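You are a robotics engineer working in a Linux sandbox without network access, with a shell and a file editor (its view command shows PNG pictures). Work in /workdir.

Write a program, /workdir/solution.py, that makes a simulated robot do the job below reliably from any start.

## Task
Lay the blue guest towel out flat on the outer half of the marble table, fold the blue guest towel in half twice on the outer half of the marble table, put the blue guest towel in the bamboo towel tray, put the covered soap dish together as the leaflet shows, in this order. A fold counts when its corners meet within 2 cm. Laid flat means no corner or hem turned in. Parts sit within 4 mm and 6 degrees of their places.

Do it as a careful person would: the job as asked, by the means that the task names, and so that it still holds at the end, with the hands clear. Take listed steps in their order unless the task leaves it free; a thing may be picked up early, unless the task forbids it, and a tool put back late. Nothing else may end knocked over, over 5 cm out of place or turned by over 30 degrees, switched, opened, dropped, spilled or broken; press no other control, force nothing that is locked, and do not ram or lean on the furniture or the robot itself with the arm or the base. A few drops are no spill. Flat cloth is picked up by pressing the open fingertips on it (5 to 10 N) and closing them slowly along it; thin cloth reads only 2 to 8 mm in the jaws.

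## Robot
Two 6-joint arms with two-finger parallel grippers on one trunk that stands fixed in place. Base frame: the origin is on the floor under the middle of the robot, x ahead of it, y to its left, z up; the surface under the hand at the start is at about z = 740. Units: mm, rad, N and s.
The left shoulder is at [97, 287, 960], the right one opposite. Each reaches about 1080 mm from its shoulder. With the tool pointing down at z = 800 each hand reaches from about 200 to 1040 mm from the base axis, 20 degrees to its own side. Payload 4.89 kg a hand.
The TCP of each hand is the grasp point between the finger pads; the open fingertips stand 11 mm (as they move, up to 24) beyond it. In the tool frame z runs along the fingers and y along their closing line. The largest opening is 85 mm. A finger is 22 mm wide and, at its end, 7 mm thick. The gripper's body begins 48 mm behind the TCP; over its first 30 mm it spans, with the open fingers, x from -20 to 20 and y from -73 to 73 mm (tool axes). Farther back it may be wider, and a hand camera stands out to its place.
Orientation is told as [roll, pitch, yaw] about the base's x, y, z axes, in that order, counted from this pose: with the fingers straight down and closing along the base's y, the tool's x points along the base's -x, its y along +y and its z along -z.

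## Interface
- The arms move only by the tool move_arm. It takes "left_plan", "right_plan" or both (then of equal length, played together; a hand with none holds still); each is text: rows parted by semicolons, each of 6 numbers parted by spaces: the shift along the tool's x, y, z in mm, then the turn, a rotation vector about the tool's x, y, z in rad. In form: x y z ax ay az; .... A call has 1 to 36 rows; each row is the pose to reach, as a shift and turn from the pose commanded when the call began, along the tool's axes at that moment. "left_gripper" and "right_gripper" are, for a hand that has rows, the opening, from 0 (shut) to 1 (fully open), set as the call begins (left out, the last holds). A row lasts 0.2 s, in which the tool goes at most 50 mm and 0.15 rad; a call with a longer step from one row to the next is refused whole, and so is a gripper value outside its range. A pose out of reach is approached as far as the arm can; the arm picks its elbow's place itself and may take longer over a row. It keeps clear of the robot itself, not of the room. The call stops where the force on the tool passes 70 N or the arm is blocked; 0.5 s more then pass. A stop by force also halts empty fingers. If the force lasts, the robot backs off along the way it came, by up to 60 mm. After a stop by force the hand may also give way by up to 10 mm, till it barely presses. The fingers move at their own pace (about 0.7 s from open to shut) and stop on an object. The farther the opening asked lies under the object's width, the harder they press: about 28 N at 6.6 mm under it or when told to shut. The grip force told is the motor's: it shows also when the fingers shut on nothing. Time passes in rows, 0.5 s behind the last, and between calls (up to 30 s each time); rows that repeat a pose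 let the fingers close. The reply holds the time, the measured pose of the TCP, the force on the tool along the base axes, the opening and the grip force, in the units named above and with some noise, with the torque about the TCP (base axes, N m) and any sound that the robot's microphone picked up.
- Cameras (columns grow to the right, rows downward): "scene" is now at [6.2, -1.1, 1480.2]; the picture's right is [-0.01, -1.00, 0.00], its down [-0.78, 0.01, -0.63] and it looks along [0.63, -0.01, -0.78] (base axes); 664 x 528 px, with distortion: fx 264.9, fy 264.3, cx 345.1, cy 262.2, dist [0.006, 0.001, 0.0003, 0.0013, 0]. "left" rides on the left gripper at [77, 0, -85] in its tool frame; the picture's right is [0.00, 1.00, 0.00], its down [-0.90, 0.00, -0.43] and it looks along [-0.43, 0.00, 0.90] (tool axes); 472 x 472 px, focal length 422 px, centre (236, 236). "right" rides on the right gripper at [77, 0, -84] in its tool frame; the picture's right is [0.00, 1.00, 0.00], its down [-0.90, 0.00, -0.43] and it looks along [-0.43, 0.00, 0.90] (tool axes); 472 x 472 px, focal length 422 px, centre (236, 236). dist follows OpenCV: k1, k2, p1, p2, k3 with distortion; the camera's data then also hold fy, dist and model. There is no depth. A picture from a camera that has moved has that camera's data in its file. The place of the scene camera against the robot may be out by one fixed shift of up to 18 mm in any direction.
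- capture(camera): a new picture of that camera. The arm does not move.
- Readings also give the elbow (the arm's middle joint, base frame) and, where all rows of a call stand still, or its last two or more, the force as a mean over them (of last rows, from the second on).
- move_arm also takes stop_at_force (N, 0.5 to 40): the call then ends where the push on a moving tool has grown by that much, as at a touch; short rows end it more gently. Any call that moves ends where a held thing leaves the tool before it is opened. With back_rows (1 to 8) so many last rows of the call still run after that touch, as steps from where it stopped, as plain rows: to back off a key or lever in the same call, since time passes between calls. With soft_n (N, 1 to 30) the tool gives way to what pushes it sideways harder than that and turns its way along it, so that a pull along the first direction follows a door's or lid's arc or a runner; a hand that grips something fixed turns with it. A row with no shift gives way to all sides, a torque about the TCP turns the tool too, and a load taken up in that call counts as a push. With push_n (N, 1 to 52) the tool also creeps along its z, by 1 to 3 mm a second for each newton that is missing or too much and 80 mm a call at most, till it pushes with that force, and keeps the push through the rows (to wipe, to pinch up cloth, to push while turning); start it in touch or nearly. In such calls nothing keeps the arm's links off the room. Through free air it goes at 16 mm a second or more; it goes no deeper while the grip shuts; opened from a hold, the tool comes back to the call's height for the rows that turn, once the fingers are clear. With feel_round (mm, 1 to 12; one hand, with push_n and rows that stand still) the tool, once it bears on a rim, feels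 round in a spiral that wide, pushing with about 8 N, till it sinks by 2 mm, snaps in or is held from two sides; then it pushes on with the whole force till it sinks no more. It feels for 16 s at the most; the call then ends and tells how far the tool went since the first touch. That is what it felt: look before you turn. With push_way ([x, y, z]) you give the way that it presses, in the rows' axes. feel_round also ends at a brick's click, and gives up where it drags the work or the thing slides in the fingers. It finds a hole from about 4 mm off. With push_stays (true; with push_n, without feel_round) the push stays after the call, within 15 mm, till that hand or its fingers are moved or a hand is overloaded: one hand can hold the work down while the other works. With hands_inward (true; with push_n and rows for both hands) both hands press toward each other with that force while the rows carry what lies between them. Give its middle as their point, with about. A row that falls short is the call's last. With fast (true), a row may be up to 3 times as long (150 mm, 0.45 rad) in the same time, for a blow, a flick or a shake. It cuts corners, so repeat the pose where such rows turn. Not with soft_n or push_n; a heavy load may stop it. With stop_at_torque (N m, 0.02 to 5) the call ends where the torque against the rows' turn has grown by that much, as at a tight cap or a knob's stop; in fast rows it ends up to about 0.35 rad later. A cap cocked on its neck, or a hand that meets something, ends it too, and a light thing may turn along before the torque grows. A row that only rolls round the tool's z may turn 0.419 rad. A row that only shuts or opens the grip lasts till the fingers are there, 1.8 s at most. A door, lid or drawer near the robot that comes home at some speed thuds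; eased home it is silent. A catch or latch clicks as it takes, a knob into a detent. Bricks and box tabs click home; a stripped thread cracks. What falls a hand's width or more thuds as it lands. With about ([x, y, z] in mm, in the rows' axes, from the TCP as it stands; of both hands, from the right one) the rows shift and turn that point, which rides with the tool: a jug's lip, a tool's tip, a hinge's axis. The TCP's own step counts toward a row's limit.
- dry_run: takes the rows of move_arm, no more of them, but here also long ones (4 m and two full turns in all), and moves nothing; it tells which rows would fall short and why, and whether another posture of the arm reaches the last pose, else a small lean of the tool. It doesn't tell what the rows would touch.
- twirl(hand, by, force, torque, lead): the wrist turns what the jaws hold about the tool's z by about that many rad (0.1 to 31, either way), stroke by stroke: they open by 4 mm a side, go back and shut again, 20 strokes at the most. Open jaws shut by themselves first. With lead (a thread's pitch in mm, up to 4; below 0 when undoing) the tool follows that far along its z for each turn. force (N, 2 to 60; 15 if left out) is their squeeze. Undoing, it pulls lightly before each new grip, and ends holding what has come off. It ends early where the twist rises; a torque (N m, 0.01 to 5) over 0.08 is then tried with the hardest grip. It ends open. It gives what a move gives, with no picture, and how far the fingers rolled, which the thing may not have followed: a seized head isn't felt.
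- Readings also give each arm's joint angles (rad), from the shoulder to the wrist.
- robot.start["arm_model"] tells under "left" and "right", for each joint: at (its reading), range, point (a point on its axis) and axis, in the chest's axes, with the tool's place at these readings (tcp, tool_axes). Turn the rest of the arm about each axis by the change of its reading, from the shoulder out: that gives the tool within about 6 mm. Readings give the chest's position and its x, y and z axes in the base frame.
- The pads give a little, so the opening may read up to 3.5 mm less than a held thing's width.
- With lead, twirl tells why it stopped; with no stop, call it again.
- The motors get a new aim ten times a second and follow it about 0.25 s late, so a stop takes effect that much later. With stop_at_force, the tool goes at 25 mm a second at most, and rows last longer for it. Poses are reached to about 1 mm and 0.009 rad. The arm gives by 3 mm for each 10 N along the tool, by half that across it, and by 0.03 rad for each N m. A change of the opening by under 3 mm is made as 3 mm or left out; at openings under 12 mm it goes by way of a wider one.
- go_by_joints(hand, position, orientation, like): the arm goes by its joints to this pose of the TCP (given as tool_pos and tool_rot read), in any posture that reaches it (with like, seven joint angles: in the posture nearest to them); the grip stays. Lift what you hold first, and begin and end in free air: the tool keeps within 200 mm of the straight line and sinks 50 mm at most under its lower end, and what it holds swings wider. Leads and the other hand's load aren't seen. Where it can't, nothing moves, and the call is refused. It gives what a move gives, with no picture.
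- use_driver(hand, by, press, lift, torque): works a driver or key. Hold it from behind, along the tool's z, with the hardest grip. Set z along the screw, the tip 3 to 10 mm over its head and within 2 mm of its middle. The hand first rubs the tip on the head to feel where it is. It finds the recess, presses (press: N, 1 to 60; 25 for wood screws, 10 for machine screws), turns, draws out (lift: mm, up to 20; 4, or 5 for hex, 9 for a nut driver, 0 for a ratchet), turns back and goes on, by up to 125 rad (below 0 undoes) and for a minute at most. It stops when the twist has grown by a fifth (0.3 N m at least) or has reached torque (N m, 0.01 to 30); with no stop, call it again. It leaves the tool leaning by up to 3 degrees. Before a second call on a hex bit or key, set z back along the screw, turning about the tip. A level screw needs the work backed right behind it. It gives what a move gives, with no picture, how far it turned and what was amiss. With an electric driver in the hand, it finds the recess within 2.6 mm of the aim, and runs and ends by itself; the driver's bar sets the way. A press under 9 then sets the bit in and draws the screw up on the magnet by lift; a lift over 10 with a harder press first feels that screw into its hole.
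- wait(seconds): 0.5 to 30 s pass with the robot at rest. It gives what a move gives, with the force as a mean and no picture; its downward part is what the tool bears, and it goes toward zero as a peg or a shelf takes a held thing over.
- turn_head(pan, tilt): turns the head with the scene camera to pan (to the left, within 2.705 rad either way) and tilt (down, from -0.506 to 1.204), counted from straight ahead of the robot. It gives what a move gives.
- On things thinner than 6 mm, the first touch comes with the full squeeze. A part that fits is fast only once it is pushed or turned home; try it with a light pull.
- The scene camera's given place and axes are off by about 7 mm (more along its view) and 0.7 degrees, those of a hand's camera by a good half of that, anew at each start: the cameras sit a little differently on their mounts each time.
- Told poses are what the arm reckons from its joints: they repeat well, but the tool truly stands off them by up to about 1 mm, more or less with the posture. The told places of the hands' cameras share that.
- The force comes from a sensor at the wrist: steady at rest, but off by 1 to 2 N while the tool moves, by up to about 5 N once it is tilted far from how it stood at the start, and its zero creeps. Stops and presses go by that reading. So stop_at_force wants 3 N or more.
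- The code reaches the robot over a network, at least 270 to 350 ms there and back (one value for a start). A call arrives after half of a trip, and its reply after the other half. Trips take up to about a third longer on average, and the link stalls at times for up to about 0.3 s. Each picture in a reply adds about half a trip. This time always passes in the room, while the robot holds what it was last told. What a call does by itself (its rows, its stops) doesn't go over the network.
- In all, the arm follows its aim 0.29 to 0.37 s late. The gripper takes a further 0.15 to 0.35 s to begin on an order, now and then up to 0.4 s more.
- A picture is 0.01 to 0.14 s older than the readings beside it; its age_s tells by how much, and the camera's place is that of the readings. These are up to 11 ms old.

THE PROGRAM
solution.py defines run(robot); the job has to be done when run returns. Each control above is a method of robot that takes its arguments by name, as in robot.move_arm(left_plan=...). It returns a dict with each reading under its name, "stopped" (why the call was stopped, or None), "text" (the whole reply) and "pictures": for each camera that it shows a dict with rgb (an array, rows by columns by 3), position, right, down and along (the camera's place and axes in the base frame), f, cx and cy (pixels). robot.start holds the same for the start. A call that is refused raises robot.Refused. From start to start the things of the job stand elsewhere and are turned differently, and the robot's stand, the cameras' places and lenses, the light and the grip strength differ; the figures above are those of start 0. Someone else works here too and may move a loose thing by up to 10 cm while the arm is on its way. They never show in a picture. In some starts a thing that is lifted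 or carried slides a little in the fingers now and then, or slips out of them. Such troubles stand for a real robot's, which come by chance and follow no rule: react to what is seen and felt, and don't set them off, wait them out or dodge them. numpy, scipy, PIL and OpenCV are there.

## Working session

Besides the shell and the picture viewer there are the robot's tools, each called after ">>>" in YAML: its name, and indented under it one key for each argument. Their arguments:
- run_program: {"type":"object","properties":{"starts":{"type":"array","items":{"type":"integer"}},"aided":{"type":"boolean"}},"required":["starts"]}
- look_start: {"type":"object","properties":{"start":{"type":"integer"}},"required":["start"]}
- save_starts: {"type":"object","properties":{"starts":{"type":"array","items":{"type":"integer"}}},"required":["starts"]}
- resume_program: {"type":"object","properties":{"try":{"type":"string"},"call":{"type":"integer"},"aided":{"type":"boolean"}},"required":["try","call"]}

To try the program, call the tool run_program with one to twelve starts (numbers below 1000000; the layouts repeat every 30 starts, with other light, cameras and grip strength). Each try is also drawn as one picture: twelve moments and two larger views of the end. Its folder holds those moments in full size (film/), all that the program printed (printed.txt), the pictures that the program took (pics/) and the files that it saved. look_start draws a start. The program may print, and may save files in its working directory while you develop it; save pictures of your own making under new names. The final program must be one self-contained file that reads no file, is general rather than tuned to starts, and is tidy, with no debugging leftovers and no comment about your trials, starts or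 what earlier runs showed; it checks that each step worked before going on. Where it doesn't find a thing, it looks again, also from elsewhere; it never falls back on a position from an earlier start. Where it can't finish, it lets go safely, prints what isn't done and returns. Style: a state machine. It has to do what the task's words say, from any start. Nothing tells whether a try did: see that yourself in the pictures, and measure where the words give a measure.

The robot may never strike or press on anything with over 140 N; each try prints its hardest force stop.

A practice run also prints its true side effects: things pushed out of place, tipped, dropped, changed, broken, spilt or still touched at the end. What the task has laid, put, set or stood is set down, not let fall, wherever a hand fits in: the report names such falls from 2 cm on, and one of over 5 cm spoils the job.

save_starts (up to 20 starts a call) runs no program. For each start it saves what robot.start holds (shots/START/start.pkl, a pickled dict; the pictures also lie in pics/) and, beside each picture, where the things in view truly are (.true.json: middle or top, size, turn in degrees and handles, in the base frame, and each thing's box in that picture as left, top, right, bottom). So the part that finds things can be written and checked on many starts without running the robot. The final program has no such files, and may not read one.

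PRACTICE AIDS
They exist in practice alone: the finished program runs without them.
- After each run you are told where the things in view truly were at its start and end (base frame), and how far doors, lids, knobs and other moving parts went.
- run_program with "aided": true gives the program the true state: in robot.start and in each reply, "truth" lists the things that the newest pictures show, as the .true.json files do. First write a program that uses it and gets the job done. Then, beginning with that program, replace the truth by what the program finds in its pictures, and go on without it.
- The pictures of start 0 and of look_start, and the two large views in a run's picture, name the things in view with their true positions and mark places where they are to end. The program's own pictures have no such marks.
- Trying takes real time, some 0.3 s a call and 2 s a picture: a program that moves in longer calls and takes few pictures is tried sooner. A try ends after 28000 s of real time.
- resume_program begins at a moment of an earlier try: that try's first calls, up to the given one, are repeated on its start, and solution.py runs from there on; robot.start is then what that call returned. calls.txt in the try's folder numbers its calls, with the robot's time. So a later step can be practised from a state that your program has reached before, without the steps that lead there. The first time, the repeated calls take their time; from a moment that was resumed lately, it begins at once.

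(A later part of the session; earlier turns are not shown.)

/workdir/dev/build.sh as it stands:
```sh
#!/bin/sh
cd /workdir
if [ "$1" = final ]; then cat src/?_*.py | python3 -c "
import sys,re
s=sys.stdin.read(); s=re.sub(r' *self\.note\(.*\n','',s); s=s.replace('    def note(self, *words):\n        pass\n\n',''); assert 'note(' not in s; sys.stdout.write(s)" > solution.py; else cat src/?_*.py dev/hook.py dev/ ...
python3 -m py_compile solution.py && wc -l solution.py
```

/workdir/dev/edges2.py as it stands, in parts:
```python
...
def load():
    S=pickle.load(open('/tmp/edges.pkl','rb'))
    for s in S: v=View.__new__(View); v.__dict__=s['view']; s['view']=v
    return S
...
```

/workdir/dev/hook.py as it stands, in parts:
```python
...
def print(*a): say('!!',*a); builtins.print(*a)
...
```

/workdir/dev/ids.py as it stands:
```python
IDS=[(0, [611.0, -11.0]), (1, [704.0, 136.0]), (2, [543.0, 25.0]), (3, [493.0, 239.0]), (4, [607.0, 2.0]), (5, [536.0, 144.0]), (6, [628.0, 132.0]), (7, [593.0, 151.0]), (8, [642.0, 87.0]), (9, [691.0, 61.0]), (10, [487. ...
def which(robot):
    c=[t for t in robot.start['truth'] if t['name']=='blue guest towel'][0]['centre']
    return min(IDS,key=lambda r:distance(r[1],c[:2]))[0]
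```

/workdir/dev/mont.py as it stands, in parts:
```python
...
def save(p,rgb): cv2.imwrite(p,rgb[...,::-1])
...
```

```bash
cd /workdir; cat src/e_arms.py; sed -n 300,322p src/f_job.py
```

```text
# ---------------------------------------------------------------- the arms

OPEN = 85.0
SIDE = {'left': 1, 'right': -1}
PAN_AXIS = {'left': np.array([60.0, 420.0, 960.0]), 'right': np.array([60.0, -420.0, 960.0])}
REACH = (168.0, 790.0)      # the range of an arm's stretch

Leg = namedtuple('Leg', 'poses step', defaults=[45.0])


class Interrupted(Exception):
    """A motion ended before its goal."""


def lean(axes, way, angle):
    """The tool's axes with the wrist leaned toward a level direction."""
    return turn(angle * np.cross(UP, way)) @ axes


def stretch(hand, pose):
    """How far the arm's first wrist joint is from the shoulder at this pose."""
    wrist = to_base(pose, -242 * UP)
    forward, aside = turn(arm_bearing(hand, wrist) * UP).T[:2]
    out = wrist - 100 * unit(np.cross(pose.axes[:, 2], aside)) - PAN_AXIS[hand]
    return np.hypot(out @ forward, out[2])


def aiming(hand, own, point, axes):
    """Pose that has a point of the tool at a point of the room, leaned no more than the arm's reach demands."""
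    least, most = REACH
    way = unit(at(PAN_AXIS[hand] - point, 0)) * np.sign(stretch(hand, Pose(point - axes @ own, axes)) - least)
    for angle in np.arange(0, 1.15, 0.02):
        leaned = lean(axes, way, angle)
        pose = Pose(point - leaned @ own, leaned)
        if least < stretch(hand, pose) < most:
            break
    return pose


def reaching(hand, tips, axes, opening=0.0):
    """Pose with the fingertips at a point."""
    return aiming(hand, fingertip(opening) * UP, tips, axes)


def viewpoint(hand, target, away, axes):
    """Pose whose camera has the target in the part of the picture that is clear of the fingers."""
    return aiming(hand, to_base(CAMERA, away * unit([0, -0.17, 1])), target, axes)


def arm_bearing(hand, place):
    """The yaw of the tool at this place when the wrist is in the middle of its range."""
    out = at(place - PAN_AXIS[hand], 0)
    return heading(out) + SIDE[hand] * np.arcsin(134.0 / max(distance(out, 0), 134.0))


def unwound_yaw(hand, pose):
    """The tool's yaw, counted so that it changes smoothly over the wrist's range."""
    bearing = arm_bearing(hand, pose.place)
    return bearing + wrap(heading(-pose.axes[:, 0]) - bearing)


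def turning(hand, start, goal):
    """The spin about the vertical, the way round that the wrist's range allows, and the tilt from pose to pose."""
    spin = unwound_yaw(hand, goal) - unwound_yaw(hand, start)
    return spin, turn_between(turn(spin * UP) @ start.axes, goal.axes)


def between(hand, start, goal, share):
    spin, tilt = turning(hand, start, goal)
    axes = turn(share * spin * UP) @ start.axes @ turn(share * tilt)
    return Pose(start.place + share * (goal.place - start.place), axes)


def closing_along(way, near):
    """Axes of a downward tool that closes along a level direction, with its yaw near the given one."""
    return downward(near + wrap(heading(way) - np.pi / 2 - near, np.pi))


class Arms:
    """Moves the hands by poses in the base frame and takes their cameras' pictures."""

    def __init__(self, robot):
        self.robot = robot
        self.readings = dict(robot.start)
        self.aim = {hand: self.tool(hand) for hand in HANDS}
        self.grip = {hand: OPEN for hand in HANDS}
        self.calibration = {hand: UNCALIBRATED for hand in HANDS}

    def tool(self, hand):
        roll, pitch, yaw = self.readings[hand + '_tool_rot']
        return Pose(np.array(self.readings[hand + '_tool_pos'], float), downward(yaw, pitch, roll))

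    def opening(self, hand):
        return self.readings[hand + '_width']

    def fingertips(self, hand):
        return to_base(self.tool(hand), UP * fingertip(self.opening(hand)))

    def holds(self, hand):
        return self.opening(hand) > self.grip[hand] + 1.2

    def support(self, hand):
        """The force with which the hand bears on what is under it."""
        return self.readings[hand + '_ft_force'][2]

    def look(self, hand):
        """A picture from the hand at rest. It also tells the tool's pose better than the readings do."""
        picture = self.robot.capture(camera=hand)['pictures'][hand]
        if self.opening(hand) > OPEN - 1 and self.calibration[hand].share < 0.95:
            self.calibration[hand] = max(self.calibration[hand], calibrate(picture), key=lambda found: found.share)
        view = View(picture, self.calibration[hand], self.opening(hand))
        self.aim[hand] = view.tool
        return view

    def look_from(self, poses):
        """Pictures from the given poses, with the fingers open."""
        self.move(Leg(poses), grip={hand: OPEN for hand in poses}, hold=1)
        for _ in range(2):
            if min(self.opening(hand) for hand in poses) < OPEN - 1:
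                self.stay(poses, 2)
        return [self.look(hand) for hand in poses]

    def plan(self, hand, path):
        aim = self.aim[hand]
        rows = [np.r_[to_own(aim, pose.place), turn_between(aim.axes, pose.axes)] for pose in path]
        return '; '.join(' '.join('%.4f' % value for value in row) for row in rows)

    def can_do(self, *legs):
        plans = {hand + '_plan': self.plan(hand, path[::-1 - len(path) // 12][::-1])
                 for hand, path in self.rows(legs).items()}
        try:
            return 'fall short' not in self.robot.dry_run(**plans)['text']
        except self.robot.Refused:
            return False

    def play(self, paths, grip=None, **options):
        """One call of the robot. Returns why it ended early, if it did."""
        for hand, path in paths.items():
            options[hand + '_plan'] = self.plan(hand, path)
        for hand, opening in (grip or {}).items():
            options[hand + '_gripper'] = opening / OPEN
        try:
            reply = self.robot.move_arm(**options)
        except self.robot.Refused as refusal:
            raise Interrupted(str(refusal))
        self.readings.update(reply)
        self.grip.update(grip or {})
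        stop, pushing = reply['stopped'], 'push_n' in options
        for hand, path in paths.items():
            tool = self.tool(hand)
            if distance(tool.place, path[-1].place) > 14 or distance(turn_between(tool.axes, path[-1].axes), 0) > 0.1:
                stop = stop or (None if pushing else 'the %s hand fell short' % hand)
        for hand in HANDS if stop else paths:
            self.aim[hand] = self.tool(hand) if stop or pushing else paths[hand][-1]
        return stop

    def stay(self, hands, rows=1, opening=None, **options):
        grip = None if opening is None else {hand: opening for hand in hands}
        return self.play({hand: [self.aim[hand]] * rows for hand in hands}, grip, **options)

    def rows(self, legs):
        """The legs cut into rows short enough for the robot."""
        now = {hand: self.aim[hand] for leg in legs for hand in leg.poses}
        paths = {hand: [] for hand in now}
        for leg in legs:
            goal, count = {**now, **leg.poses}, 1
            for hand, start in now.items():
                spin, tilt = turning(hand, start, goal[hand])
                need = max(distance(start.place, goal[hand].place) / leg.step, (abs(spin) + distance(tilt, 0)) / 0.145)
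                count = max(count, int(np.ceil(need - 1e-3)))
            for hand, start in now.items():
                paths[hand] += [between(hand, start, goal[hand], row / count) for row in range(1, count + 1)]
            now = goal
        return paths

    def move(self, *legs, grip=None, hold=0):
        paths = {hand: path + path[-1:] * hold for hand, path in self.rows(legs).items()}
        for first in range(0, max(map(len, paths.values())), 36):
            stop = self.play({hand: path[first:first + 36] for hand, path in paths.items()}, grip)
            if stop:
                raise Interrupted(stop)

    def feel(self, leg, force):
        """Move till the force grows by so much. Returns whether it did."""
        stop = self.play({hand: path[:36] for hand, path in self.rows([leg]).items()}, stop_at_force=force)
        if stop and 'force' not in stop and 'push' not in stop:
            raise Interrupted(stop)
        return bool(stop)

    def rise(self, hands, z):
        """Lift the hands that are lower than z straight up to it."""
        poses = {hand: shifted(self.aim[hand], UP * (z - self.aim[hand].place[2]))
                 for hand in hands if self.aim[hand].place[2] < z - 1}
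        if poses:
            self.move(Leg(poses))

    def press(self, hands, force):
        """Let the hands sink till they bear on what is under them."""
        for _ in range(4):
            self.stay(hands, 3, push_n=force)
            if min(self.support(hand) for hand in hands) > 0.45 * force:
                break

    def pinch(self, poses, opening, least=1.2):
        """Press the open fingertips on cloth and shut them along it. Returns whether all hands hold enough."""
        above = {hand: shifted(pose, 60 * UP) for hand, pose in poses.items()}
        self.move(Leg(above), Leg(poses, 30), grip={hand: opening for hand in poses})
        self.press(poses, 7)
        self.stay(poses, 2, opening=0, push_n=7)
        if all(self.opening(hand) > least for hand in poses):
            return True
        self.release(poses, opening)
        return False

    def release(self, hands, opening, back=45.0):
        """Open the fingers and draw them back along their length."""
        self.stay(hands, opening=opening)
        self.move(Leg({hand: shifted(self.aim[hand], -back * self.aim[hand].axes[:, 2]) for hand in hands}, 15))


def dragging(ends, axes, way, length, run, floor, last, step):
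    """Legs that lay hanging cloth down: its hem is drawn along the floor for run, then the rest is paid out.

    ends and axes give each hand's last fingertip place and orientation, last its height over the floor.
    """
    stations = ((-run, length + 40, 45), (-run, length + 12, 30), (15 - run, length - 15, 15),
                (0.12 * length, length - 30, step), (0.44 * length, 0.68 * length, step),
                (0.72 * length, 0.33 * length, step), (length - 30, last + 16, step), (length, last, 12))
    return [Leg({hand: reaching(hand, at(end + way * (along - length), floor + max(height, last)), axes[hand])
                 for hand, end in ends.items()}, pace) for along, height, pace in stations]
            self.hold = Hold(pair, cloth.middle)
            above = {hand: shifted(pose, 140 * UP) for hand, pose in self.hold.grasps.items()}
            if self.arms.can_do(Leg(above), Leg(self.hold.grasps)):
                return self.take_corners
        return self.shake_out

    def take_corners(self):
        """Look closely whether the two corners still lie there, and pinch them."""
        self.layings += 1
        grasps, tips = self.hold.grasps, self.hold.tips
        views = self.arms.look_from({hand: shifted(pose, 140 * UP) for hand, pose in grasps.items()})
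        for hand, view in zip(grasps, views):
            near = find_cloth([view], tips[hand].place, tips[hand].place[2], (300, 300))
            if not near or not near.ends_near(tips[hand]):
                self.tried += [tips[hand].place] * 2
                return self.inspect_towel
        self.tried += [tip.place for tip in tips.values()]
        return self.lay_out if self.arms.pinch(grasps, 52) else self.inspect_towel

    def half_span(self):
        return distance(self.arms.fingertips('left'), self.arms.fingertips('right')) / 2

    def pull_taut(self, direction, widest):
```

```bash
cd /workdir; sh dev/build.sh final; awk 'length>120' solution.py | head; grep -n "note\|truth\|open(\|debug\|TODO" solution.py | head; python3 -m pyflakes solution.py 2>/dev/null | head; cp solution.py dev/final_a.py
```

```text
1903 solution.py
```

>>> run_program:
  starts: [100,101,102,103,104,105,106,107,108,109,110,119]

```text
start 100: the program ran to its end; ended at 804 s after 387 calls; force stops 0; side effects: none; picture: runs/030_start100/film.png
truly, at the start (base frame, mm): blue guest towel middle [487.0, 90.0, 763.0], its own corners [[586.0, 13.0, 743.0], [470.0, 50.0, 743.0], [376.0, -4.0, 757.0], [494.0, 233.0, 768.0]], 24% lying open; outer half of the marble table top [513.0, 50.0, 740.0], turned 90.0 degrees; tray top [438.0, -337.0, 746.0], turned -88.0 degrees; bamboo drain grid middle [399.0, 442.0, 759.0], turned 164.0 degrees; lavender guest soap middle [362.0, 355.0, 759.0], turned -86.0 degrees; lavender guest soap middle [428.0, 355.0, 759.0], turned -93.0 degrees; china soap dish cover middle [633.0, 405.0, 787.0], turned -90.0 degrees; china soap dish middle [520.0, 405.0, 758.0], turned -90.0 degrees; soap board middle [508.0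, 405.0, 744.0], turned -90.0 degrees; soap dish leaflet middle [824.0, 206.0, 873.0], turned -90.0 degrees
truly, at the end (base frame, mm): blue guest towel middle [453.0, -343.0, 757.0], its own corners [[390.0, -444.0, 767.0], [389.0, -458.0, 764.0], [391.0, -455.0, 755.0], [388.0, -454.0, 750.0]], 26% lying open; outer half of the marble table top [513.0, 50.0, 740.0], turned 90.0 degrees; tray top [440.0, -337.0, 746.0], turned -88.0 degrees; china soap dish cover middle [521.0, 405.0, 795.0], turned -90.0 degrees; china soap dish middle [520.0, 405.0, 758.0], turned -90.0 degrees; soap board middle [508.0, 405.0, 744.0], turned -90.0 degrees; bamboo towel tray middle [440.0, -337.0, 754.0], turned -88.0 degrees; soap dish leaflet middle [824.0, 206.0, 873.0], turned -90.0 degrees

start 101: the program ran to its end; ended at 385 s after 207 calls; force stops 0; side effects: none; picture: runs/030_start101/film.png
truly, at the start (base frame, mm): blue guest towel middle [548.0, 130.0, 758.0], its own corners [[655.0, 51.0, 746.0], [538.0, 81.0, 743.0], [414.0, 53.0, 768.0], [547.0, 288.0, 747.0]], 33% lying open; outer half of the marble table top [563.0, 150.0, 740.0], turned 90.0 degrees; tray top [496.0, -232.0, 746.0], turned -91.0 degrees; bamboo drain grid middle [412.0, 586.0, 755.0], turned -180.0 degrees; lavender guest soap middle [377.0, 405.0, 756.0], turned -73.0 degrees; lavender guest soap middle [443.0, 499.0, 759.0], turned 159.0 degrees; china soap dish cover middle [683.0, 505.0, 787.0], turned -90.0 degrees; china soap dish middle [570.0, 505.0, 758.0], turned -90.0 degrees; soap board middle [558.0, 505.0, 744.0], turned -90.0 degrees; bamboo towel tray middle [496.0, -232.0, 754.0], turned -91.0 degrees; soap dish leaflet middle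 [800.0, 154.0, 873.0], turned -73.0 degrees
truly, at the end (base frame, mm): blue guest towel middle [504.0, -246.0, 762.0], its own corners [[434.0, -353.0, 754.0], [436.0, -341.0, 749.0], [432.0, -345.0, 771.0], [438.0, -353.0, 760.0]], 24% lying open; outer half of the marble table top [563.0, 150.0, 740.0], turned 90.0 degrees; tray top [494.0, -232.0, 746.0], turned -91.0 degrees; china soap dish cover middle [570.0, 505.0, 795.0], turned -91.0 degrees; china soap dish middle [570.0, 505.0, 758.0], turned -90.0 degrees; soap board middle [558.0, 505.0, 744.0], turned -90.0 degrees; bamboo towel tray middle [494.0, -232.0, 754.0], turned -91.0 degrees; soap dish leaflet middle [818.0, 157.0, 873.0], turned -78.0 degrees

start 102: the program ran to its end; ended at 365 s after 191 calls; force stops 0; side effects: none; picture: runs/030_start102/film.png
truly, at the start (base frame, mm): blue guest towel middle [613.0, 166.0, 759.0], its own corners [[716.0, 85.0, 743.0], [602.0, 119.0, 742.0], [474.0, 94.0, 763.0], [625.0, 328.0, 746.0]], 33% lying open; outer half of the marble table top [613.0, 100.0, 740.0], turned 90.0 degrees; tray top [537.0, -306.0, 746.0], turned -91.0 degrees; bamboo drain grid middle [488.0, 559.0, 758.0], turned -15.0 degrees; lavender guest soap middle [471.0, 371.0, 759.0], turned 85.0 degrees; lavender guest soap middle [443.0, 462.0, 759.0], turned -7.0 degrees; china soap dish cover middle [766.0, 551.0, 785.0], turned 36.0 degrees; china soap dish middle [620.0, 455.0, 758.0], turned -90.0 degrees; soap board middle [608.0, 455.0, 744.0], turned -90.0 degrees; soap dish leaflet middle [909.0, 142.0, 873.0], turned -86.0 degrees; bamboo towel tray middle [537.0, -306.0, 754.0], turned -91.0 degrees
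truly, at the end (base frame, mm): blue guest towel middle [551.0, -312.0, 757.0], its own corners [[484.0, -425.0, 755.0], [482.0, -415.0, 749.0], [484.0, -413.0, 769.0], [481.0, -427.0, 761.0]], 26% lying open; outer half of the marble table top [613.0, 100.0, 740.0], turned 90.0 degrees; tray top [537.0, -307.0, 746.0], turned -91.0 degrees; china soap dish cover middle [620.0, 456.0, 795.0], turned 90.0 degrees; china soap dish middle [620.0, 455.0, 758.0], turned -90.0 degrees; soap board middle [608.0, 455.0, 744.0], turned -90.0 degrees; bamboo towel tray middle [537.0, -307.0, 754.0], turned -91.0 degrees; soap dish leaflet middle [909.0, 142.0, 873.0], turned -86.0 degrees

start 103: the program ran to its end; ended at 358 s after 191 calls; force stops 0; side effects: none; picture: runs/030_start103/film.png
truly, at the start (base frame, mm): blue guest towel middle [639.0, 171.0, 762.0], its own corners [[734.0, 95.0, 743.0], [627.0, 134.0, 742.0], [529.0, 93.0, 776.0], [661.0, 330.0, 747.0]], 29% lying open; outer half of the marble table top [613.0, 150.0, 740.0], turned 90.0 degrees; tray top [547.0, -187.0, 746.0], turned -87.0 degrees; bamboo drain grid middle [466.0, 589.0, 755.0], turned -53.0 degrees; lavender guest soap middle [449.0, 420.0, 759.0], turned -101.0 degrees; lavender guest soap middle [530.0, 482.0, 759.0], turned -63.0 degrees; china soap dish cover middle [733.0, 505.0, 787.0], turned -90.0 degrees; china soap dish middle [620.0, 505.0, 758.0], turned -90.0 degrees; soap board middle [608.0, 505.0, 744.0], turned -90.0 degrees; bamboo towel tray middle [547.0, -187.0, 754.0], turned -87.0 degrees
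truly, at the end (base frame, mm): blue guest towel middle [563.0, -196.0, 759.0], its own corners [[494.0, -307.0, 754.0], [494.0, -293.0, 749.0], [494.0, -300.0, 769.0], [500.0, -308.0, 760.0]], 26% lying open; outer half of the marble table top [613.0, 150.0, 740.0], turned 90.0 degrees; tray top [548.0, -185.0, 746.0], turned -87.0 degrees; china soap dish cover middle [621.0, 506.0, 795.0], turned -90.0 degrees; china soap dish middle [620.0, 505.0, 758.0], turned -90.0 degrees; soap board middle [608.0, 505.0, 744.0], turned -90.0 degrees; bamboo towel tray middle [548.0, -185.0, 754.0], turned -87.0 degrees; soap dish leaflet middle [935.0, 216.0, 873.0], turned -79.0 degrees

start 104: the program ran to its end; ended at 361 s after 191 calls; force stops 0; side effects: none; picture: runs/030_start104/film.png
truly, at the start (base frame, mm): blue guest towel middle [635.0, 183.0, 760.0], its own corners [[717.0, 83.0, 743.0], [610.0, 139.0, 743.0], [480.0, 148.0, 743.0], [682.0, 340.0, 748.0]], 34% lying open; outer half of the marble table top [613.0, 150.0, 740.0], turned 90.0 degrees; tray top [539.0, -262.0, 746.0], turned -89.0 degrees; bamboo drain grid middle [492.0, 596.0, 759.0], turned -156.0 degrees; lavender guest soap middle [460.0, 399.0, 757.0], turned -136.0 degrees; lavender guest soap middle [485.0, 467.0, 759.0], turned 172.0 degrees; china soap dish cover middle [733.0, 505.0, 787.0], turned -90.0 degrees; bamboo towel tray middle [539.0, -262.0, 754.0], turned -89.0 degrees; soap board middle [608.0, 505.0, 744.0], turned -90.0 degrees; china soap dish middle [620.0, 505.0, 758.0], turned -90.0 degrees
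truly, at the end (base frame, mm): blue guest towel middle [550.0, -266.0, 760.0], its own corners [[490.0, -383.0, 754.0], [496.0, -374.0, 749.0], [487.0, -368.0, 766.0], [494.0, -385.0, 760.0]], 25% lying open; outer half of the marble table top [613.0, 150.0, 740.0], turned 90.0 degrees; tray top [539.0, -261.0, 746.0], turned -89.0 degrees; china soap dish cover middle [620.0, 505.0, 795.0], turned -90.0 degrees; china soap dish middle [620.0, 505.0, 758.0], turned -90.0 degrees; soap board middle [608.0, 505.0, 744.0], turned -90.0 degrees; bamboo towel tray middle [539.0, -261.0, 754.0], turned -89.0 degrees; soap dish leaflet middle [935.0, 240.0, 873.0], turned -88.0 degrees

start 105: the program ran to its end; ended at 362 s after 190 calls; force stops 0; side effects: none; picture: runs/030_start105/film.png
truly, at the start (base frame, mm): blue guest towel middle [738.0, 155.0, 761.0], its own corners [[813.0, 54.0, 743.0], [713.0, 122.0, 742.0], [593.0, 129.0, 760.0], [805.0, 306.0, 747.0]], 32% lying open; outer half of the marble table top [713.0, 150.0, 740.0], turned 90.0 degrees; tray top [651.0, -162.0, 746.0], turned -90.0 degrees; bamboo drain grid middle [544.0, 601.0, 755.0], turned -103.0 degrees; lavender guest soap middle [547.0, 482.0, 759.0], turned -162.0 degrees; lavender guest soap middle [631.0, 573.0, 759.0], turned -137.0 degrees; china soap dish cover middle [842.0, 571.0, 787.0], turned -96.0 degrees; bamboo towel tray middle [651.0, -162.0, 754.0], turned -90.0 degrees; china soap dish middle [720.0, 505.0, 758.0], turned -90.0 degrees; soap board middle [708.0, 505.0, 744.0], turned -90.0 degrees
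truly, at the end (base frame, mm): blue guest towel middle [663.0, -174.0, 760.0], its own corners [[595.0, -288.0, 754.0], [596.0, -277.0, 749.0], [591.0, -269.0, 768.0], [602.0, -283.0, 760.0]], 25% lying open; outer half of the marble table top [713.0, 150.0, 740.0], turned 90.0 degrees; tray top [651.0, -164.0, 746.0], turned -90.0 degrees; china soap dish cover middle [721.0, 506.0, 795.0], turned -90.0 degrees; china soap dish middle [720.0, 505.0, 758.0], turned -90.0 degrees; soap board middle [708.0, 505.0, 744.0], turned -90.0 degrees; bamboo towel tray middle [651.0, -164.0, 754.0], turned -90.0 degrees

start 106: the program ran to its end; ended at 356 s after 191 calls; force stops 0; side effects: none; picture: runs/030_start106/film.png
truly, at the start (base frame, mm): blue guest towel middle [625.0, 141.0, 762.0], its own corners [[729.0, 74.0, 743.0], [616.0, 104.0, 742.0], [534.0, 60.0, 775.0], [640.0, 304.0, 747.0]], 29% lying open; outer half of the marble table top [613.0, 100.0, 740.0], turned 90.0 degrees; tray top [533.0, -215.0, 746.0], turned -89.0 degrees; bamboo drain grid middle [507.0, 540.0, 759.0], turned -150.0 degrees; lavender guest soap middle [449.0, 349.0, 757.0], turned 89.0 degrees; lavender guest soap middle [508.0, 442.0, 759.0], turned -7.0 degrees; china soap dish cover middle [733.0, 455.0, 787.0], turned -90.0 degrees; china soap dish middle [620.0, 455.0, 758.0], turned -90.0 degrees; soap board middle [608.0, 455.0, 744.0], turned -90.0 degrees; bamboo towel tray middle [533.0, -215.0, 754.0], turned -89.0 degrees; soap dish leaflet middle [903.0, 174.0, 873.0], turned -86.0 degrees
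truly, at the end (base frame, mm): blue guest towel middle [543.0, -220.0, 757.0], its own corners [[477.0, -334.0, 755.0], [476.0, -322.0, 749.0], [479.0, -321.0, 768.0], [480.0, -335.0, 762.0]], 26% lying open; outer half of the marble table top [613.0, 100.0, 740.0], turned 90.0 degrees; tray top [533.0, -214.0, 746.0], turned -89.0 degrees; china soap dish cover middle [621.0, 455.0, 795.0], turned -90.0 degrees; china soap dish middle [620.0, 455.0, 758.0], turned -90.0 degrees; soap board middle [608.0, 455.0, 744.0], turned -90.0 degrees; bamboo towel tray middle [533.0, -214.0, 754.0], turned -89.0 degrees; soap dish leaflet middle [903.0, 174.0, 873.0], turned -86.0 degrees

start 107: the program ran to its end; ended at 391 s after 203 calls; force stops 0; side effects: none; picture: runs/030_start107/film.png
truly, at the start (base frame, mm): blue guest towel middle [702.0, 62.0, 760.0], its own corners [[811.0, 1.0, 743.0], [696.0, 18.0, 743.0], [586.0, -19.0, 785.0], [688.0, 226.0, 747.0]], 33% lying open; outer half of the marble table top [663.0, 50.0, 740.0], turned 90.0 degrees; tray top [591.0, -339.0, 746.0], turned -94.0 degrees; bamboo drain grid middle [539.0, 496.0, 755.0], turned 63.0 degrees; lavender guest soap middle [520.0, 385.0, 759.0], turned -108.0 degrees; lavender guest soap middle [487.0, 301.0, 757.0], turned -125.0 degrees; china soap dish cover middle [834.0, 490.0, 785.0], turned -127.0 degrees; china soap dish middle [670.0, 405.0, 758.0], turned -90.0 degrees; soap board middle [658.0, 405.0, 744.0], turned -90.0 degrees; bamboo towel tray middle [591.0, -339.0, 754.0], turned -94.0 degrees
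truly, at the end (base frame, mm): blue guest towel middle [599.0, -346.0, 759.0], its own corners [[525.0, -456.0, 754.0], [529.0, -443.0, 749.0], [521.0, -441.0, 770.0], [521.0, -455.0, 759.0]], 26% lying open; outer half of the marble table top [663.0, 50.0, 740.0], turned 90.0 degrees; tray top [590.0, -339.0, 746.0], turned -94.0 degrees; china soap dish cover middle [670.0, 406.0, 795.0], turned -90.0 degrees; china soap dish middle [670.0, 405.0, 758.0], turned -90.0 degrees; soap board middle [658.0, 405.0, 744.0], turned -90.0 degrees; bamboo towel tray middle [590.0, -339.0, 754.0], turned -94.0 degrees; soap dish leaflet middle [965.0, 95.0, 873.0], turned -97.0 degrees

start 108: the program ran to its end; ended at 376 s after 202 calls; force stops 0; side effects: none; picture: runs/030_start108/film.png
truly, at the start (base frame, mm): blue guest towel middle [575.0, 110.0, 761.0], its own corners [[660.0, 19.0, 743.0], [555.0, 76.0, 743.0], [445.0, 69.0, 786.0], [617.0, 269.0, 748.0]], 32% lying open; outer half of the marble table top [563.0, 50.0, 740.0], turned 90.0 degrees; tray top [493.0, -341.0, 746.0], turned -90.0 degrees; bamboo drain grid middle [469.0, 475.0, 755.0], turned -110.0 degrees; lavender guest soap middle [397.0, 326.0, 759.0], turned 21.0 degrees; lavender guest soap middle [478.0, 355.0, 759.0], turned -93.0 degrees; china soap dish cover middle [683.0, 405.0, 787.0], turned -90.0 degrees; china soap dish middle [570.0, 405.0, 758.0], turned -90.0 degrees; soap board middle [558.0, 405.0, 744.0], turned -90.0 degrees; bamboo towel tray middle [493.0, -341.0, 754.0], turned -90.0 degrees; soap dish leaflet middle [884.0, 192.0, 873.0], turned -100.0 degrees
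truly, at the end (base frame, mm): blue guest towel middle [505.0, -346.0, 760.0], its own corners [[438.0, -461.0, 754.0], [440.0, -452.0, 749.0], [435.0, -445.0, 770.0], [442.0, -458.0, 760.0]], 25% lying open; outer half of the marble table top [563.0, 50.0, 740.0], turned 90.0 degrees; tray top [494.0, -340.0, 746.0], turned -90.0 degrees; china soap dish cover middle [570.0, 406.0, 795.0], turned -90.0 degrees; china soap dish middle [570.0, 405.0, 758.0], turned -90.0 degrees; soap board middle [558.0, 405.0, 744.0], turned -90.0 degrees; bamboo towel tray middle [494.0, -340.0, 754.0], turned -90.0 degrees; soap dish leaflet middle [884.0, 192.0, 873.0], turned -100.0 degrees
Interrupted: stopped in row 6 (left hand): the held thing left the tool; the commanded pose is now the measured one

start 109: the program ran to its end; ended at 173 s after 87 calls; force stops 0; side effects: gs towel on the floor; picture: runs/030_start109/film.png
truly, at the start (base frame, mm): blue guest towel middle [695.0, 121.0, 759.0], its own corners [[786.0, 23.0, 743.0], [675.0, 79.0, 743.0], [536.0, 94.0, 760.0], [753.0, 277.0, 746.0]], 34% lying open; outer half of the marble table top [663.0, 100.0, 740.0], turned 90.0 degrees; tray top [585.0, -182.0, 746.0], turned -93.0 degrees; bamboo drain grid middle [538.0, 555.0, 755.0], turned -85.0 degrees; lavender guest soap middle [498.0, 413.0, 759.0], turned 51.0 degrees; lavender guest soap middle [562.0, 349.0, 757.0], turned 77.0 degrees; china soap dish cover middle [776.0, 484.0, 787.0], turned -85.0 degrees; bamboo towel tray middle [585.0, -182.0, 754.0], turned -93.0 degrees; soap board middle [658.0, 455.0, 744.0], turned -90.0 degrees; china soap dish middle [670.0, 455.0, 758.0], turned -90.0 degrees
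truly, at the end (base frame, mm): blue guest towel middle [427.0, 142.0, 31.0], its own corners [[457.0, 184.0, 3.0], [451.0, 104.0, 5.0], [347.0, 133.0, 25.0], [476.0, 193.0, 36.0]], 18% lying open; outer half of the marble table top [663.0, 100.0, 740.0], turned 90.0 degrees; tray top [586.0, -183.0, 746.0], turned -93.0 degrees; bamboo drain grid middle [538.0, 555.0, 755.0], turned -85.0 degrees; lavender guest soap middle [498.0, 413.0, 759.0], turned 51.0 degrees; lavender guest soap middle [562.0, 349.0, 757.0], turned 77.0 degrees; china soap dish cover middle [776.0, 484.0, 787.0], turned -85.0 degrees; bamboo towel tray middle [586.0, -183.0, 754.0], turned -93.0 degrees; china soap dish middle [670.0, 455.0, 758.0], turned -90.0 degrees
Interrupted: stopped in row 4 (left hand): the held thing left the tool; the commanded pose is now the measured one
Interrupted: the right hand fell short
Interrupted: the right hand fell short
Giving up: cannot find the towel
Not done: lay the towel out flat
Not done: fold the towel in half
Not done: fold the towel in half again
Not done: put the towel in the tray
Not done: put the soap dish together

start 110: the program ran to its end; ended at 368 s after 203 calls; force stops 0; side effects: none; picture: runs/030_start110/film.png
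truly, at the start (base frame, mm): blue guest towel middle [640.0, 104.0, 759.0], its own corners [[742.0, 25.0, 743.0], [632.0, 61.0, 743.0], [521.0, 22.0, 768.0], [629.0, 261.0, 746.0]], 32% lying open; outer half of the marble table top [613.0, 150.0, 740.0], turned 90.0 degrees; tray top [525.0, -195.0, 746.0], turned -89.0 degrees; bamboo drain grid middle [495.0, 596.0, 755.0], turned 88.0 degrees; lavender guest soap middle [470.0, 405.0, 758.0], turned -116.0 degrees; lavender guest soap middle [536.0, 471.0, 759.0], turned -26.0 degrees; china soap dish cover middle [793.0, 589.0, 783.0], turned 106.0 degrees; bamboo towel tray middle [525.0, -195.0, 754.0], turned -89.0 degrees; china soap dish middle [620.0, 505.0, 758.0], turned -90.0 degrees; soap board middle [608.0, 505.0, 744.0], turned -90.0 degrees
truly, at the end (base frame, mm): blue guest towel middle [538.0, -201.0, 761.0], its own corners [[476.0, -315.0, 756.0], [473.0, -306.0, 749.0], [468.0, -302.0, 767.0], [475.0, -310.0, 762.0]], 26% lying open; outer half of the marble table top [613.0, 150.0, 740.0], turned 90.0 degrees; tray top [526.0, -196.0, 746.0], turned -90.0 degrees; china soap dish cover middle [621.0, 505.0, 795.0], turned 89.0 degrees; china soap dish middle [620.0, 505.0, 758.0], turned -90.0 degrees; soap board middle [608.0, 505.0, 744.0], turned -90.0 degrees; bamboo towel tray middle [526.0, -196.0, 754.0], turned -90.0 degrees

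start 119: the program ran to its end; ended at 432 s after 223 calls; force stops 0; side effects: none; picture: runs/030_start119/film.png
truly, at the start (base frame, mm): blue guest towel middle [704.0, -4.0, 760.0], its own corners [[803.0, -79.0, 743.0], [696.0, -45.0, 743.0], [600.0, -83.0, 780.0], [720.0, 162.0, 747.0]], 30% lying open; outer half of the marble table top [713.0, 50.0, 740.0], turned 90.0 degrees; tray top [630.0, -346.0, 746.0], turned -89.0 degrees; bamboo drain grid middle [580.0, 495.0, 759.0], turned -160.0 degrees; lavender guest soap middle [623.0, 254.0, 751.0], turned 104.0 degrees; lavender guest soap middle [631.0, 342.0, 759.0], turned 8.0 degrees; china soap dish cover middle [851.0, 478.0, 785.0], turned 99.0 degrees; bamboo towel tray middle [630.0, -346.0, 754.0], turned -89.0 degrees; china soap dish middle [720.0, 405.0, 758.0], turned -90.0 degrees; soap board middle [708.0, 405.0, 744.0], turned -90.0 degrees; soap dish leaflet middle [969.0, 49.0, 873.0], turned -85.0 degrees
truly, at the end (base frame, mm): blue guest towel middle [643.0, -355.0, 761.0], its own corners [[581.0, -469.0, 754.0], [577.0, -461.0, 749.0], [572.0, -458.0, 766.0], [586.0, -470.0, 760.0]], 26% lying open; outer half of the marble table top [713.0, 50.0, 740.0], turned 90.0 degrees; tray top [631.0, -346.0, 746.0], turned -89.0 degrees; china soap dish cover middle [720.0, 406.0, 795.0], turned 90.0 degrees; china soap dish middle [720.0, 405.0, 758.0], turned -90.0 degrees; soap board middle [708.0, 405.0, 744.0], turned -90.0 degrees; bamboo towel tray middle [631.0, -346.0, 754.0], turned -89.0 degrees; soap dish leaflet middle [969.0, 49.0, 873.0], turned -85.0 degrees
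Interrupted: stopped in row 9 (left hand): the held thing left the tool; the commanded pose is now the measured one
```

View /workdir/runs/030_start109/film.png

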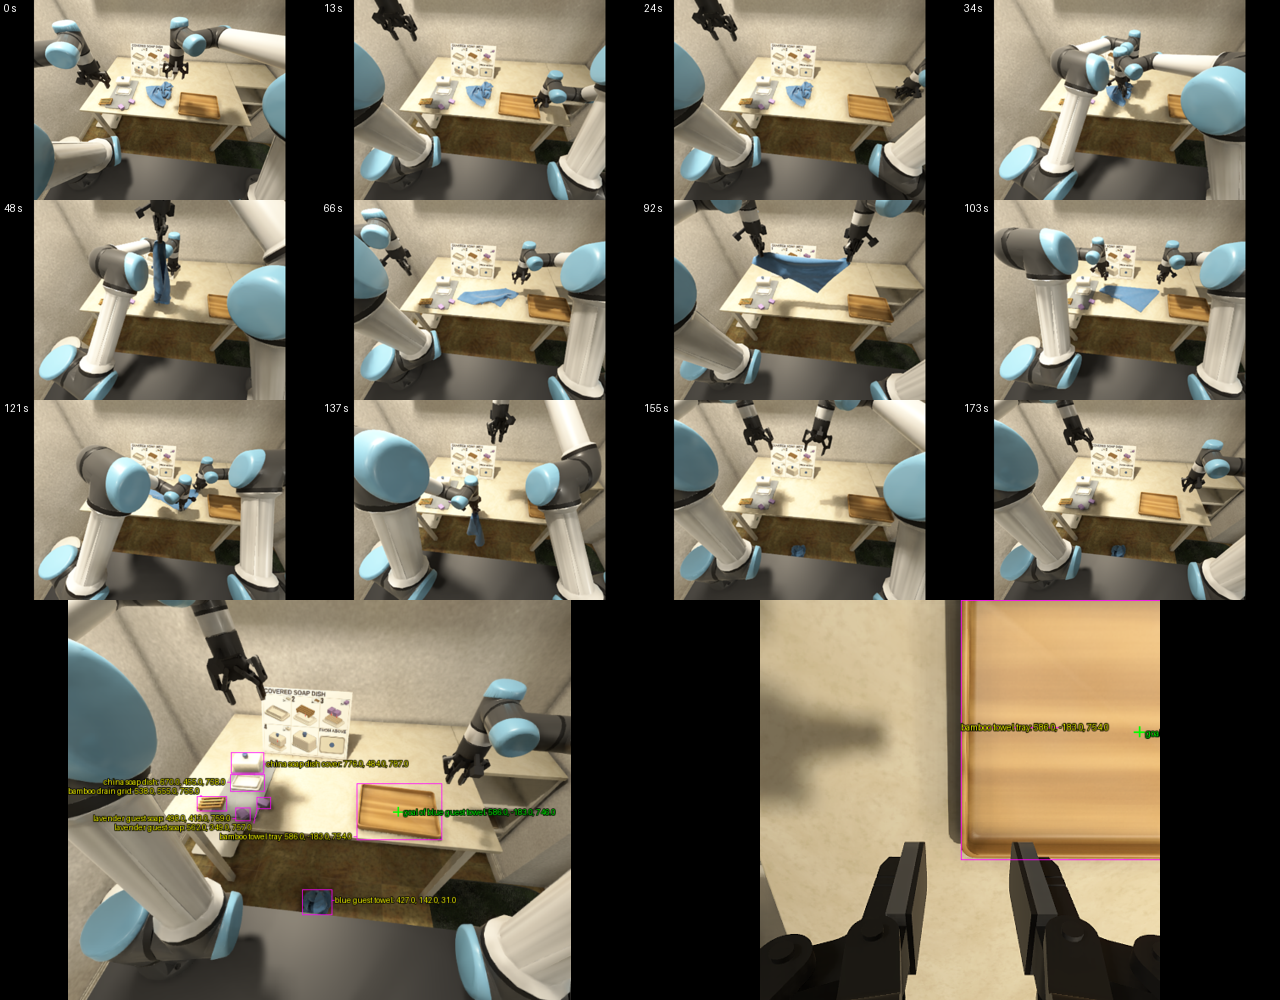

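```bash
cd /workdir; ls runs/030_start109 runs/030_start109/pics | head -80; cut -c1-220 runs/030_start109/calls.txt
```

```text
runs/030_start109:
calls.txt
film
film.png
pics
printed.txt
solution.py

runs/030_start109/pics:
000_left.json
000_left.png
000_right.json
000_right.png
000_scene.json
000_scene.png
002_left.json
002_left.png
003_right.json
003_right.png
006_left.json
006_left.png
007_right.json
007_right.png
009_right.json
009_right.png
020_right.json
020_right.png
023_left.json
023_left.png
024_right.json
024_right.png
027_left.json
027_left.png
029_right.json
029_right.png
047_left.json
047_left.png
048_right.json
048_right.png
052_left.json
052_left.png
053_right.json
053_right.png
069_left.json
069_left.png
070_right.json
070_right.png
074_left.json
074_left.png
075_right.json
075_right.png
092_left.json
092_left.png
093_right.json
093_right.png
095_left.json
095_left.png
096_right.json
096_right.png
099_left.json
099_left.png
100_right.json
100_right.png
102_right.json
102_right.png
1 2.4 s move_arm
2 2.8 s capture
3 3.5 s capture
4 6.0 s move_arm
5 6.3 s capture
6 6.7 s capture
7 9.3 s move_arm
8 9.6 s capture
9 12.6 s move_arm
10 14.3 s move_arm
11 18.2 s move_arm
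12 20.7 s move_arm
13 22.2 s move_arm
14 23.6 s move_arm
15 25.5 s move_arm
16 25.9 s capture
17 29.1 s move_arm
18 29.4 s capture
19 30.0 s capture
20 30.8 s dry_run
21 34.0 s move_arm
22 34.4 s capture
23 34.9 s capture
24 36.9 s move_arm
25 38.5 s move_arm
26 41.8 s move_arm
27 43.7 s move_arm
28 46.7 s move_arm
29 47.9 s move_arm
30 51.6 s move_arm
31 59.8 s move_arm
32 60.9 s move_arm
33 62.8 s move_arm
34 64.4 s move_arm
35 65.8 s move_arm
36 68.7 s move_arm
37 69.0 s capture
38 69.5 s capture
39 70.2 s dry_run
40 73.2 s move_arm
41 73.5 s capture
42 74.0 s capture
43 75.9 s move_arm
44 77.5 s move_arm
45 83.7 s move_arm
46 87.4 s move_arm
47 88.6 s move_arm
48 91.7 s move_arm
49 97.7 s move_arm
50 100.0 s move_arm
51 101.7 s move_arm
52 103.1 s move_arm
53 105.9 s move_arm
54 106.2 s capture
55 106.7 s capture
56 107.4 s dry_run
57 113.0 s move_arm
58 113.3 s capture
59 113.8 s capture
60 116.3 s move_arm
61 118.0 s move_arm
62 121.5 s move_arm
63 128.2 s move_arm
64 131.8 s move_arm
65 133.3 s move_arm
66 136.9 s move_arm
67 138.5 s move_arm
68 140.0 s move_arm
69 141.4 s move_arm
70 143.8 s move_arm
71 146.4 s move_arm
72 146.9 s capture
73 147.5 s capture
74 150.4 s move_arm
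75 150.7 s capture
76 151.2 s capture
77 154.7 s move_arm
78 155.2 s capture
79 155.7 s capture
80 159.6 s move_arm
81 159.9 s capture
82 162.9 s move_arm
83 164.7 s move_arm
84 167.7 s move_arm
85 169.5 s move_arm
86 171.1 s move_arm
87 172.7 s move_arm
```

```bash
cd /workdir/runs/030_start109; ls film; python3 - <<'EOF'
from PIL import Image
import glob, json
fs=sorted(glob.glob('film/*.png'))
print(fs)
ims=[Image.open(f).convert('RGB') for f in ['pics/069_left.png','pics/070_right.png','pics/074_left.png','pics/075_right.png']]
fl=[Image.open(f).convert('RGB') for f in fs[8:10]]
W=Image.new('RGB',(1888,472+fl[0].size[1]))
for i,m in enumerate(ims): W.paste(m,(472*i,0))
for i,m in enumerate(fl): W.paste(m,(fl[0].size[0]*i,472))
W.save('/tmp/v.png')
for n in ['069_left','070_right','074_left','075_right','092_left','093_right']:
    print(n, json.load(open('pics/'+n+'.json')))
EOF
```

```text
00_0s.png
01_13s.png
02_24s.png
03_34s.png
04_48s.png
05_66s.png
06_92s.png
07_103s.png
08_121s.png
09_137s.png
10_155s.png
11_173s.png
['film/00_0s.png', 'film/01_13s.png', 'film/02_24s.png', 'film/03_34s.png', 'film/04_48s.png', 'film/05_66s.png', 'film/06_92s.png', 'film/07_103s.png', 'film/08_121s.png', 'film/09_137s.png', 'film/10_155s.png', 'film/11_173s.png']
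069_left {'position': [535.7, 210.6, 1259.8], 'right': [-0.0222, 0.9811, -0.1919], 'down': [0.9451, 0.0832, 0.316], 'along': [0.326, -0.1744, -0.9292], 'f': 421.5, 'cx': 236.0, 'cy': 236.0, 'age_s': 0.049}
070_right {'position': [539.6, -100.5, 1258.8], 'right': [0.0264, 0.9812, 0.1909], 'down': [0.9474, -0.0855, 0.3084], 'along': [0.3189, 0.1728, -0.9319], 'f': 421.5, 'cx': 236.0, 'cy': 236.0, 'age_s': 0.024}
074_left {'position': [536.8, -117.9, 994.6], 'right': [-0.982, -0.1889, -0.002], 'down': [-0.1713, 0.8857, 0.4314], 'along': [-0.0798, 0.4241, -0.9021], 'f': 421.5, 'cx': 236.0, 'cy': 236.0, 'age_s': 0.036}
075_right {'position': [816.1, -171.9, 994.8], 'right': [0.2444, -0.9697, -0.0013], 'down': [-0.8749, -0.2211, 0.4308], 'along': [-0.4181, -0.1041, -0.9024], 'f': 421.5, 'cx': 236.0, 'cy': 236.0, 'age_s': 0.031}
092_left {'position': [537.8, 213.0, 1263.0], 'right': [-0.0206, 0.9812, -0.1921], 'down': [0.9455, 0.0815, 0.3151], 'along': [0.3248, -0.1751, -0.9294], 'f': 421.5, 'cx': 236.0, 'cy': 236.0, 'age_s': 0.017}
093_right {'position': [538.2, -103.4, 1262.7], 'right': [0.0236, 0.9798, 0.1987], 'down': [0.946, -0.0861, 0.3124], 'along': [0.3232, 0.1806, -0.929], 'f': 421.5, 'cx': 236.0, 'cy': 236.0, 'age_s': 0.039}
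```

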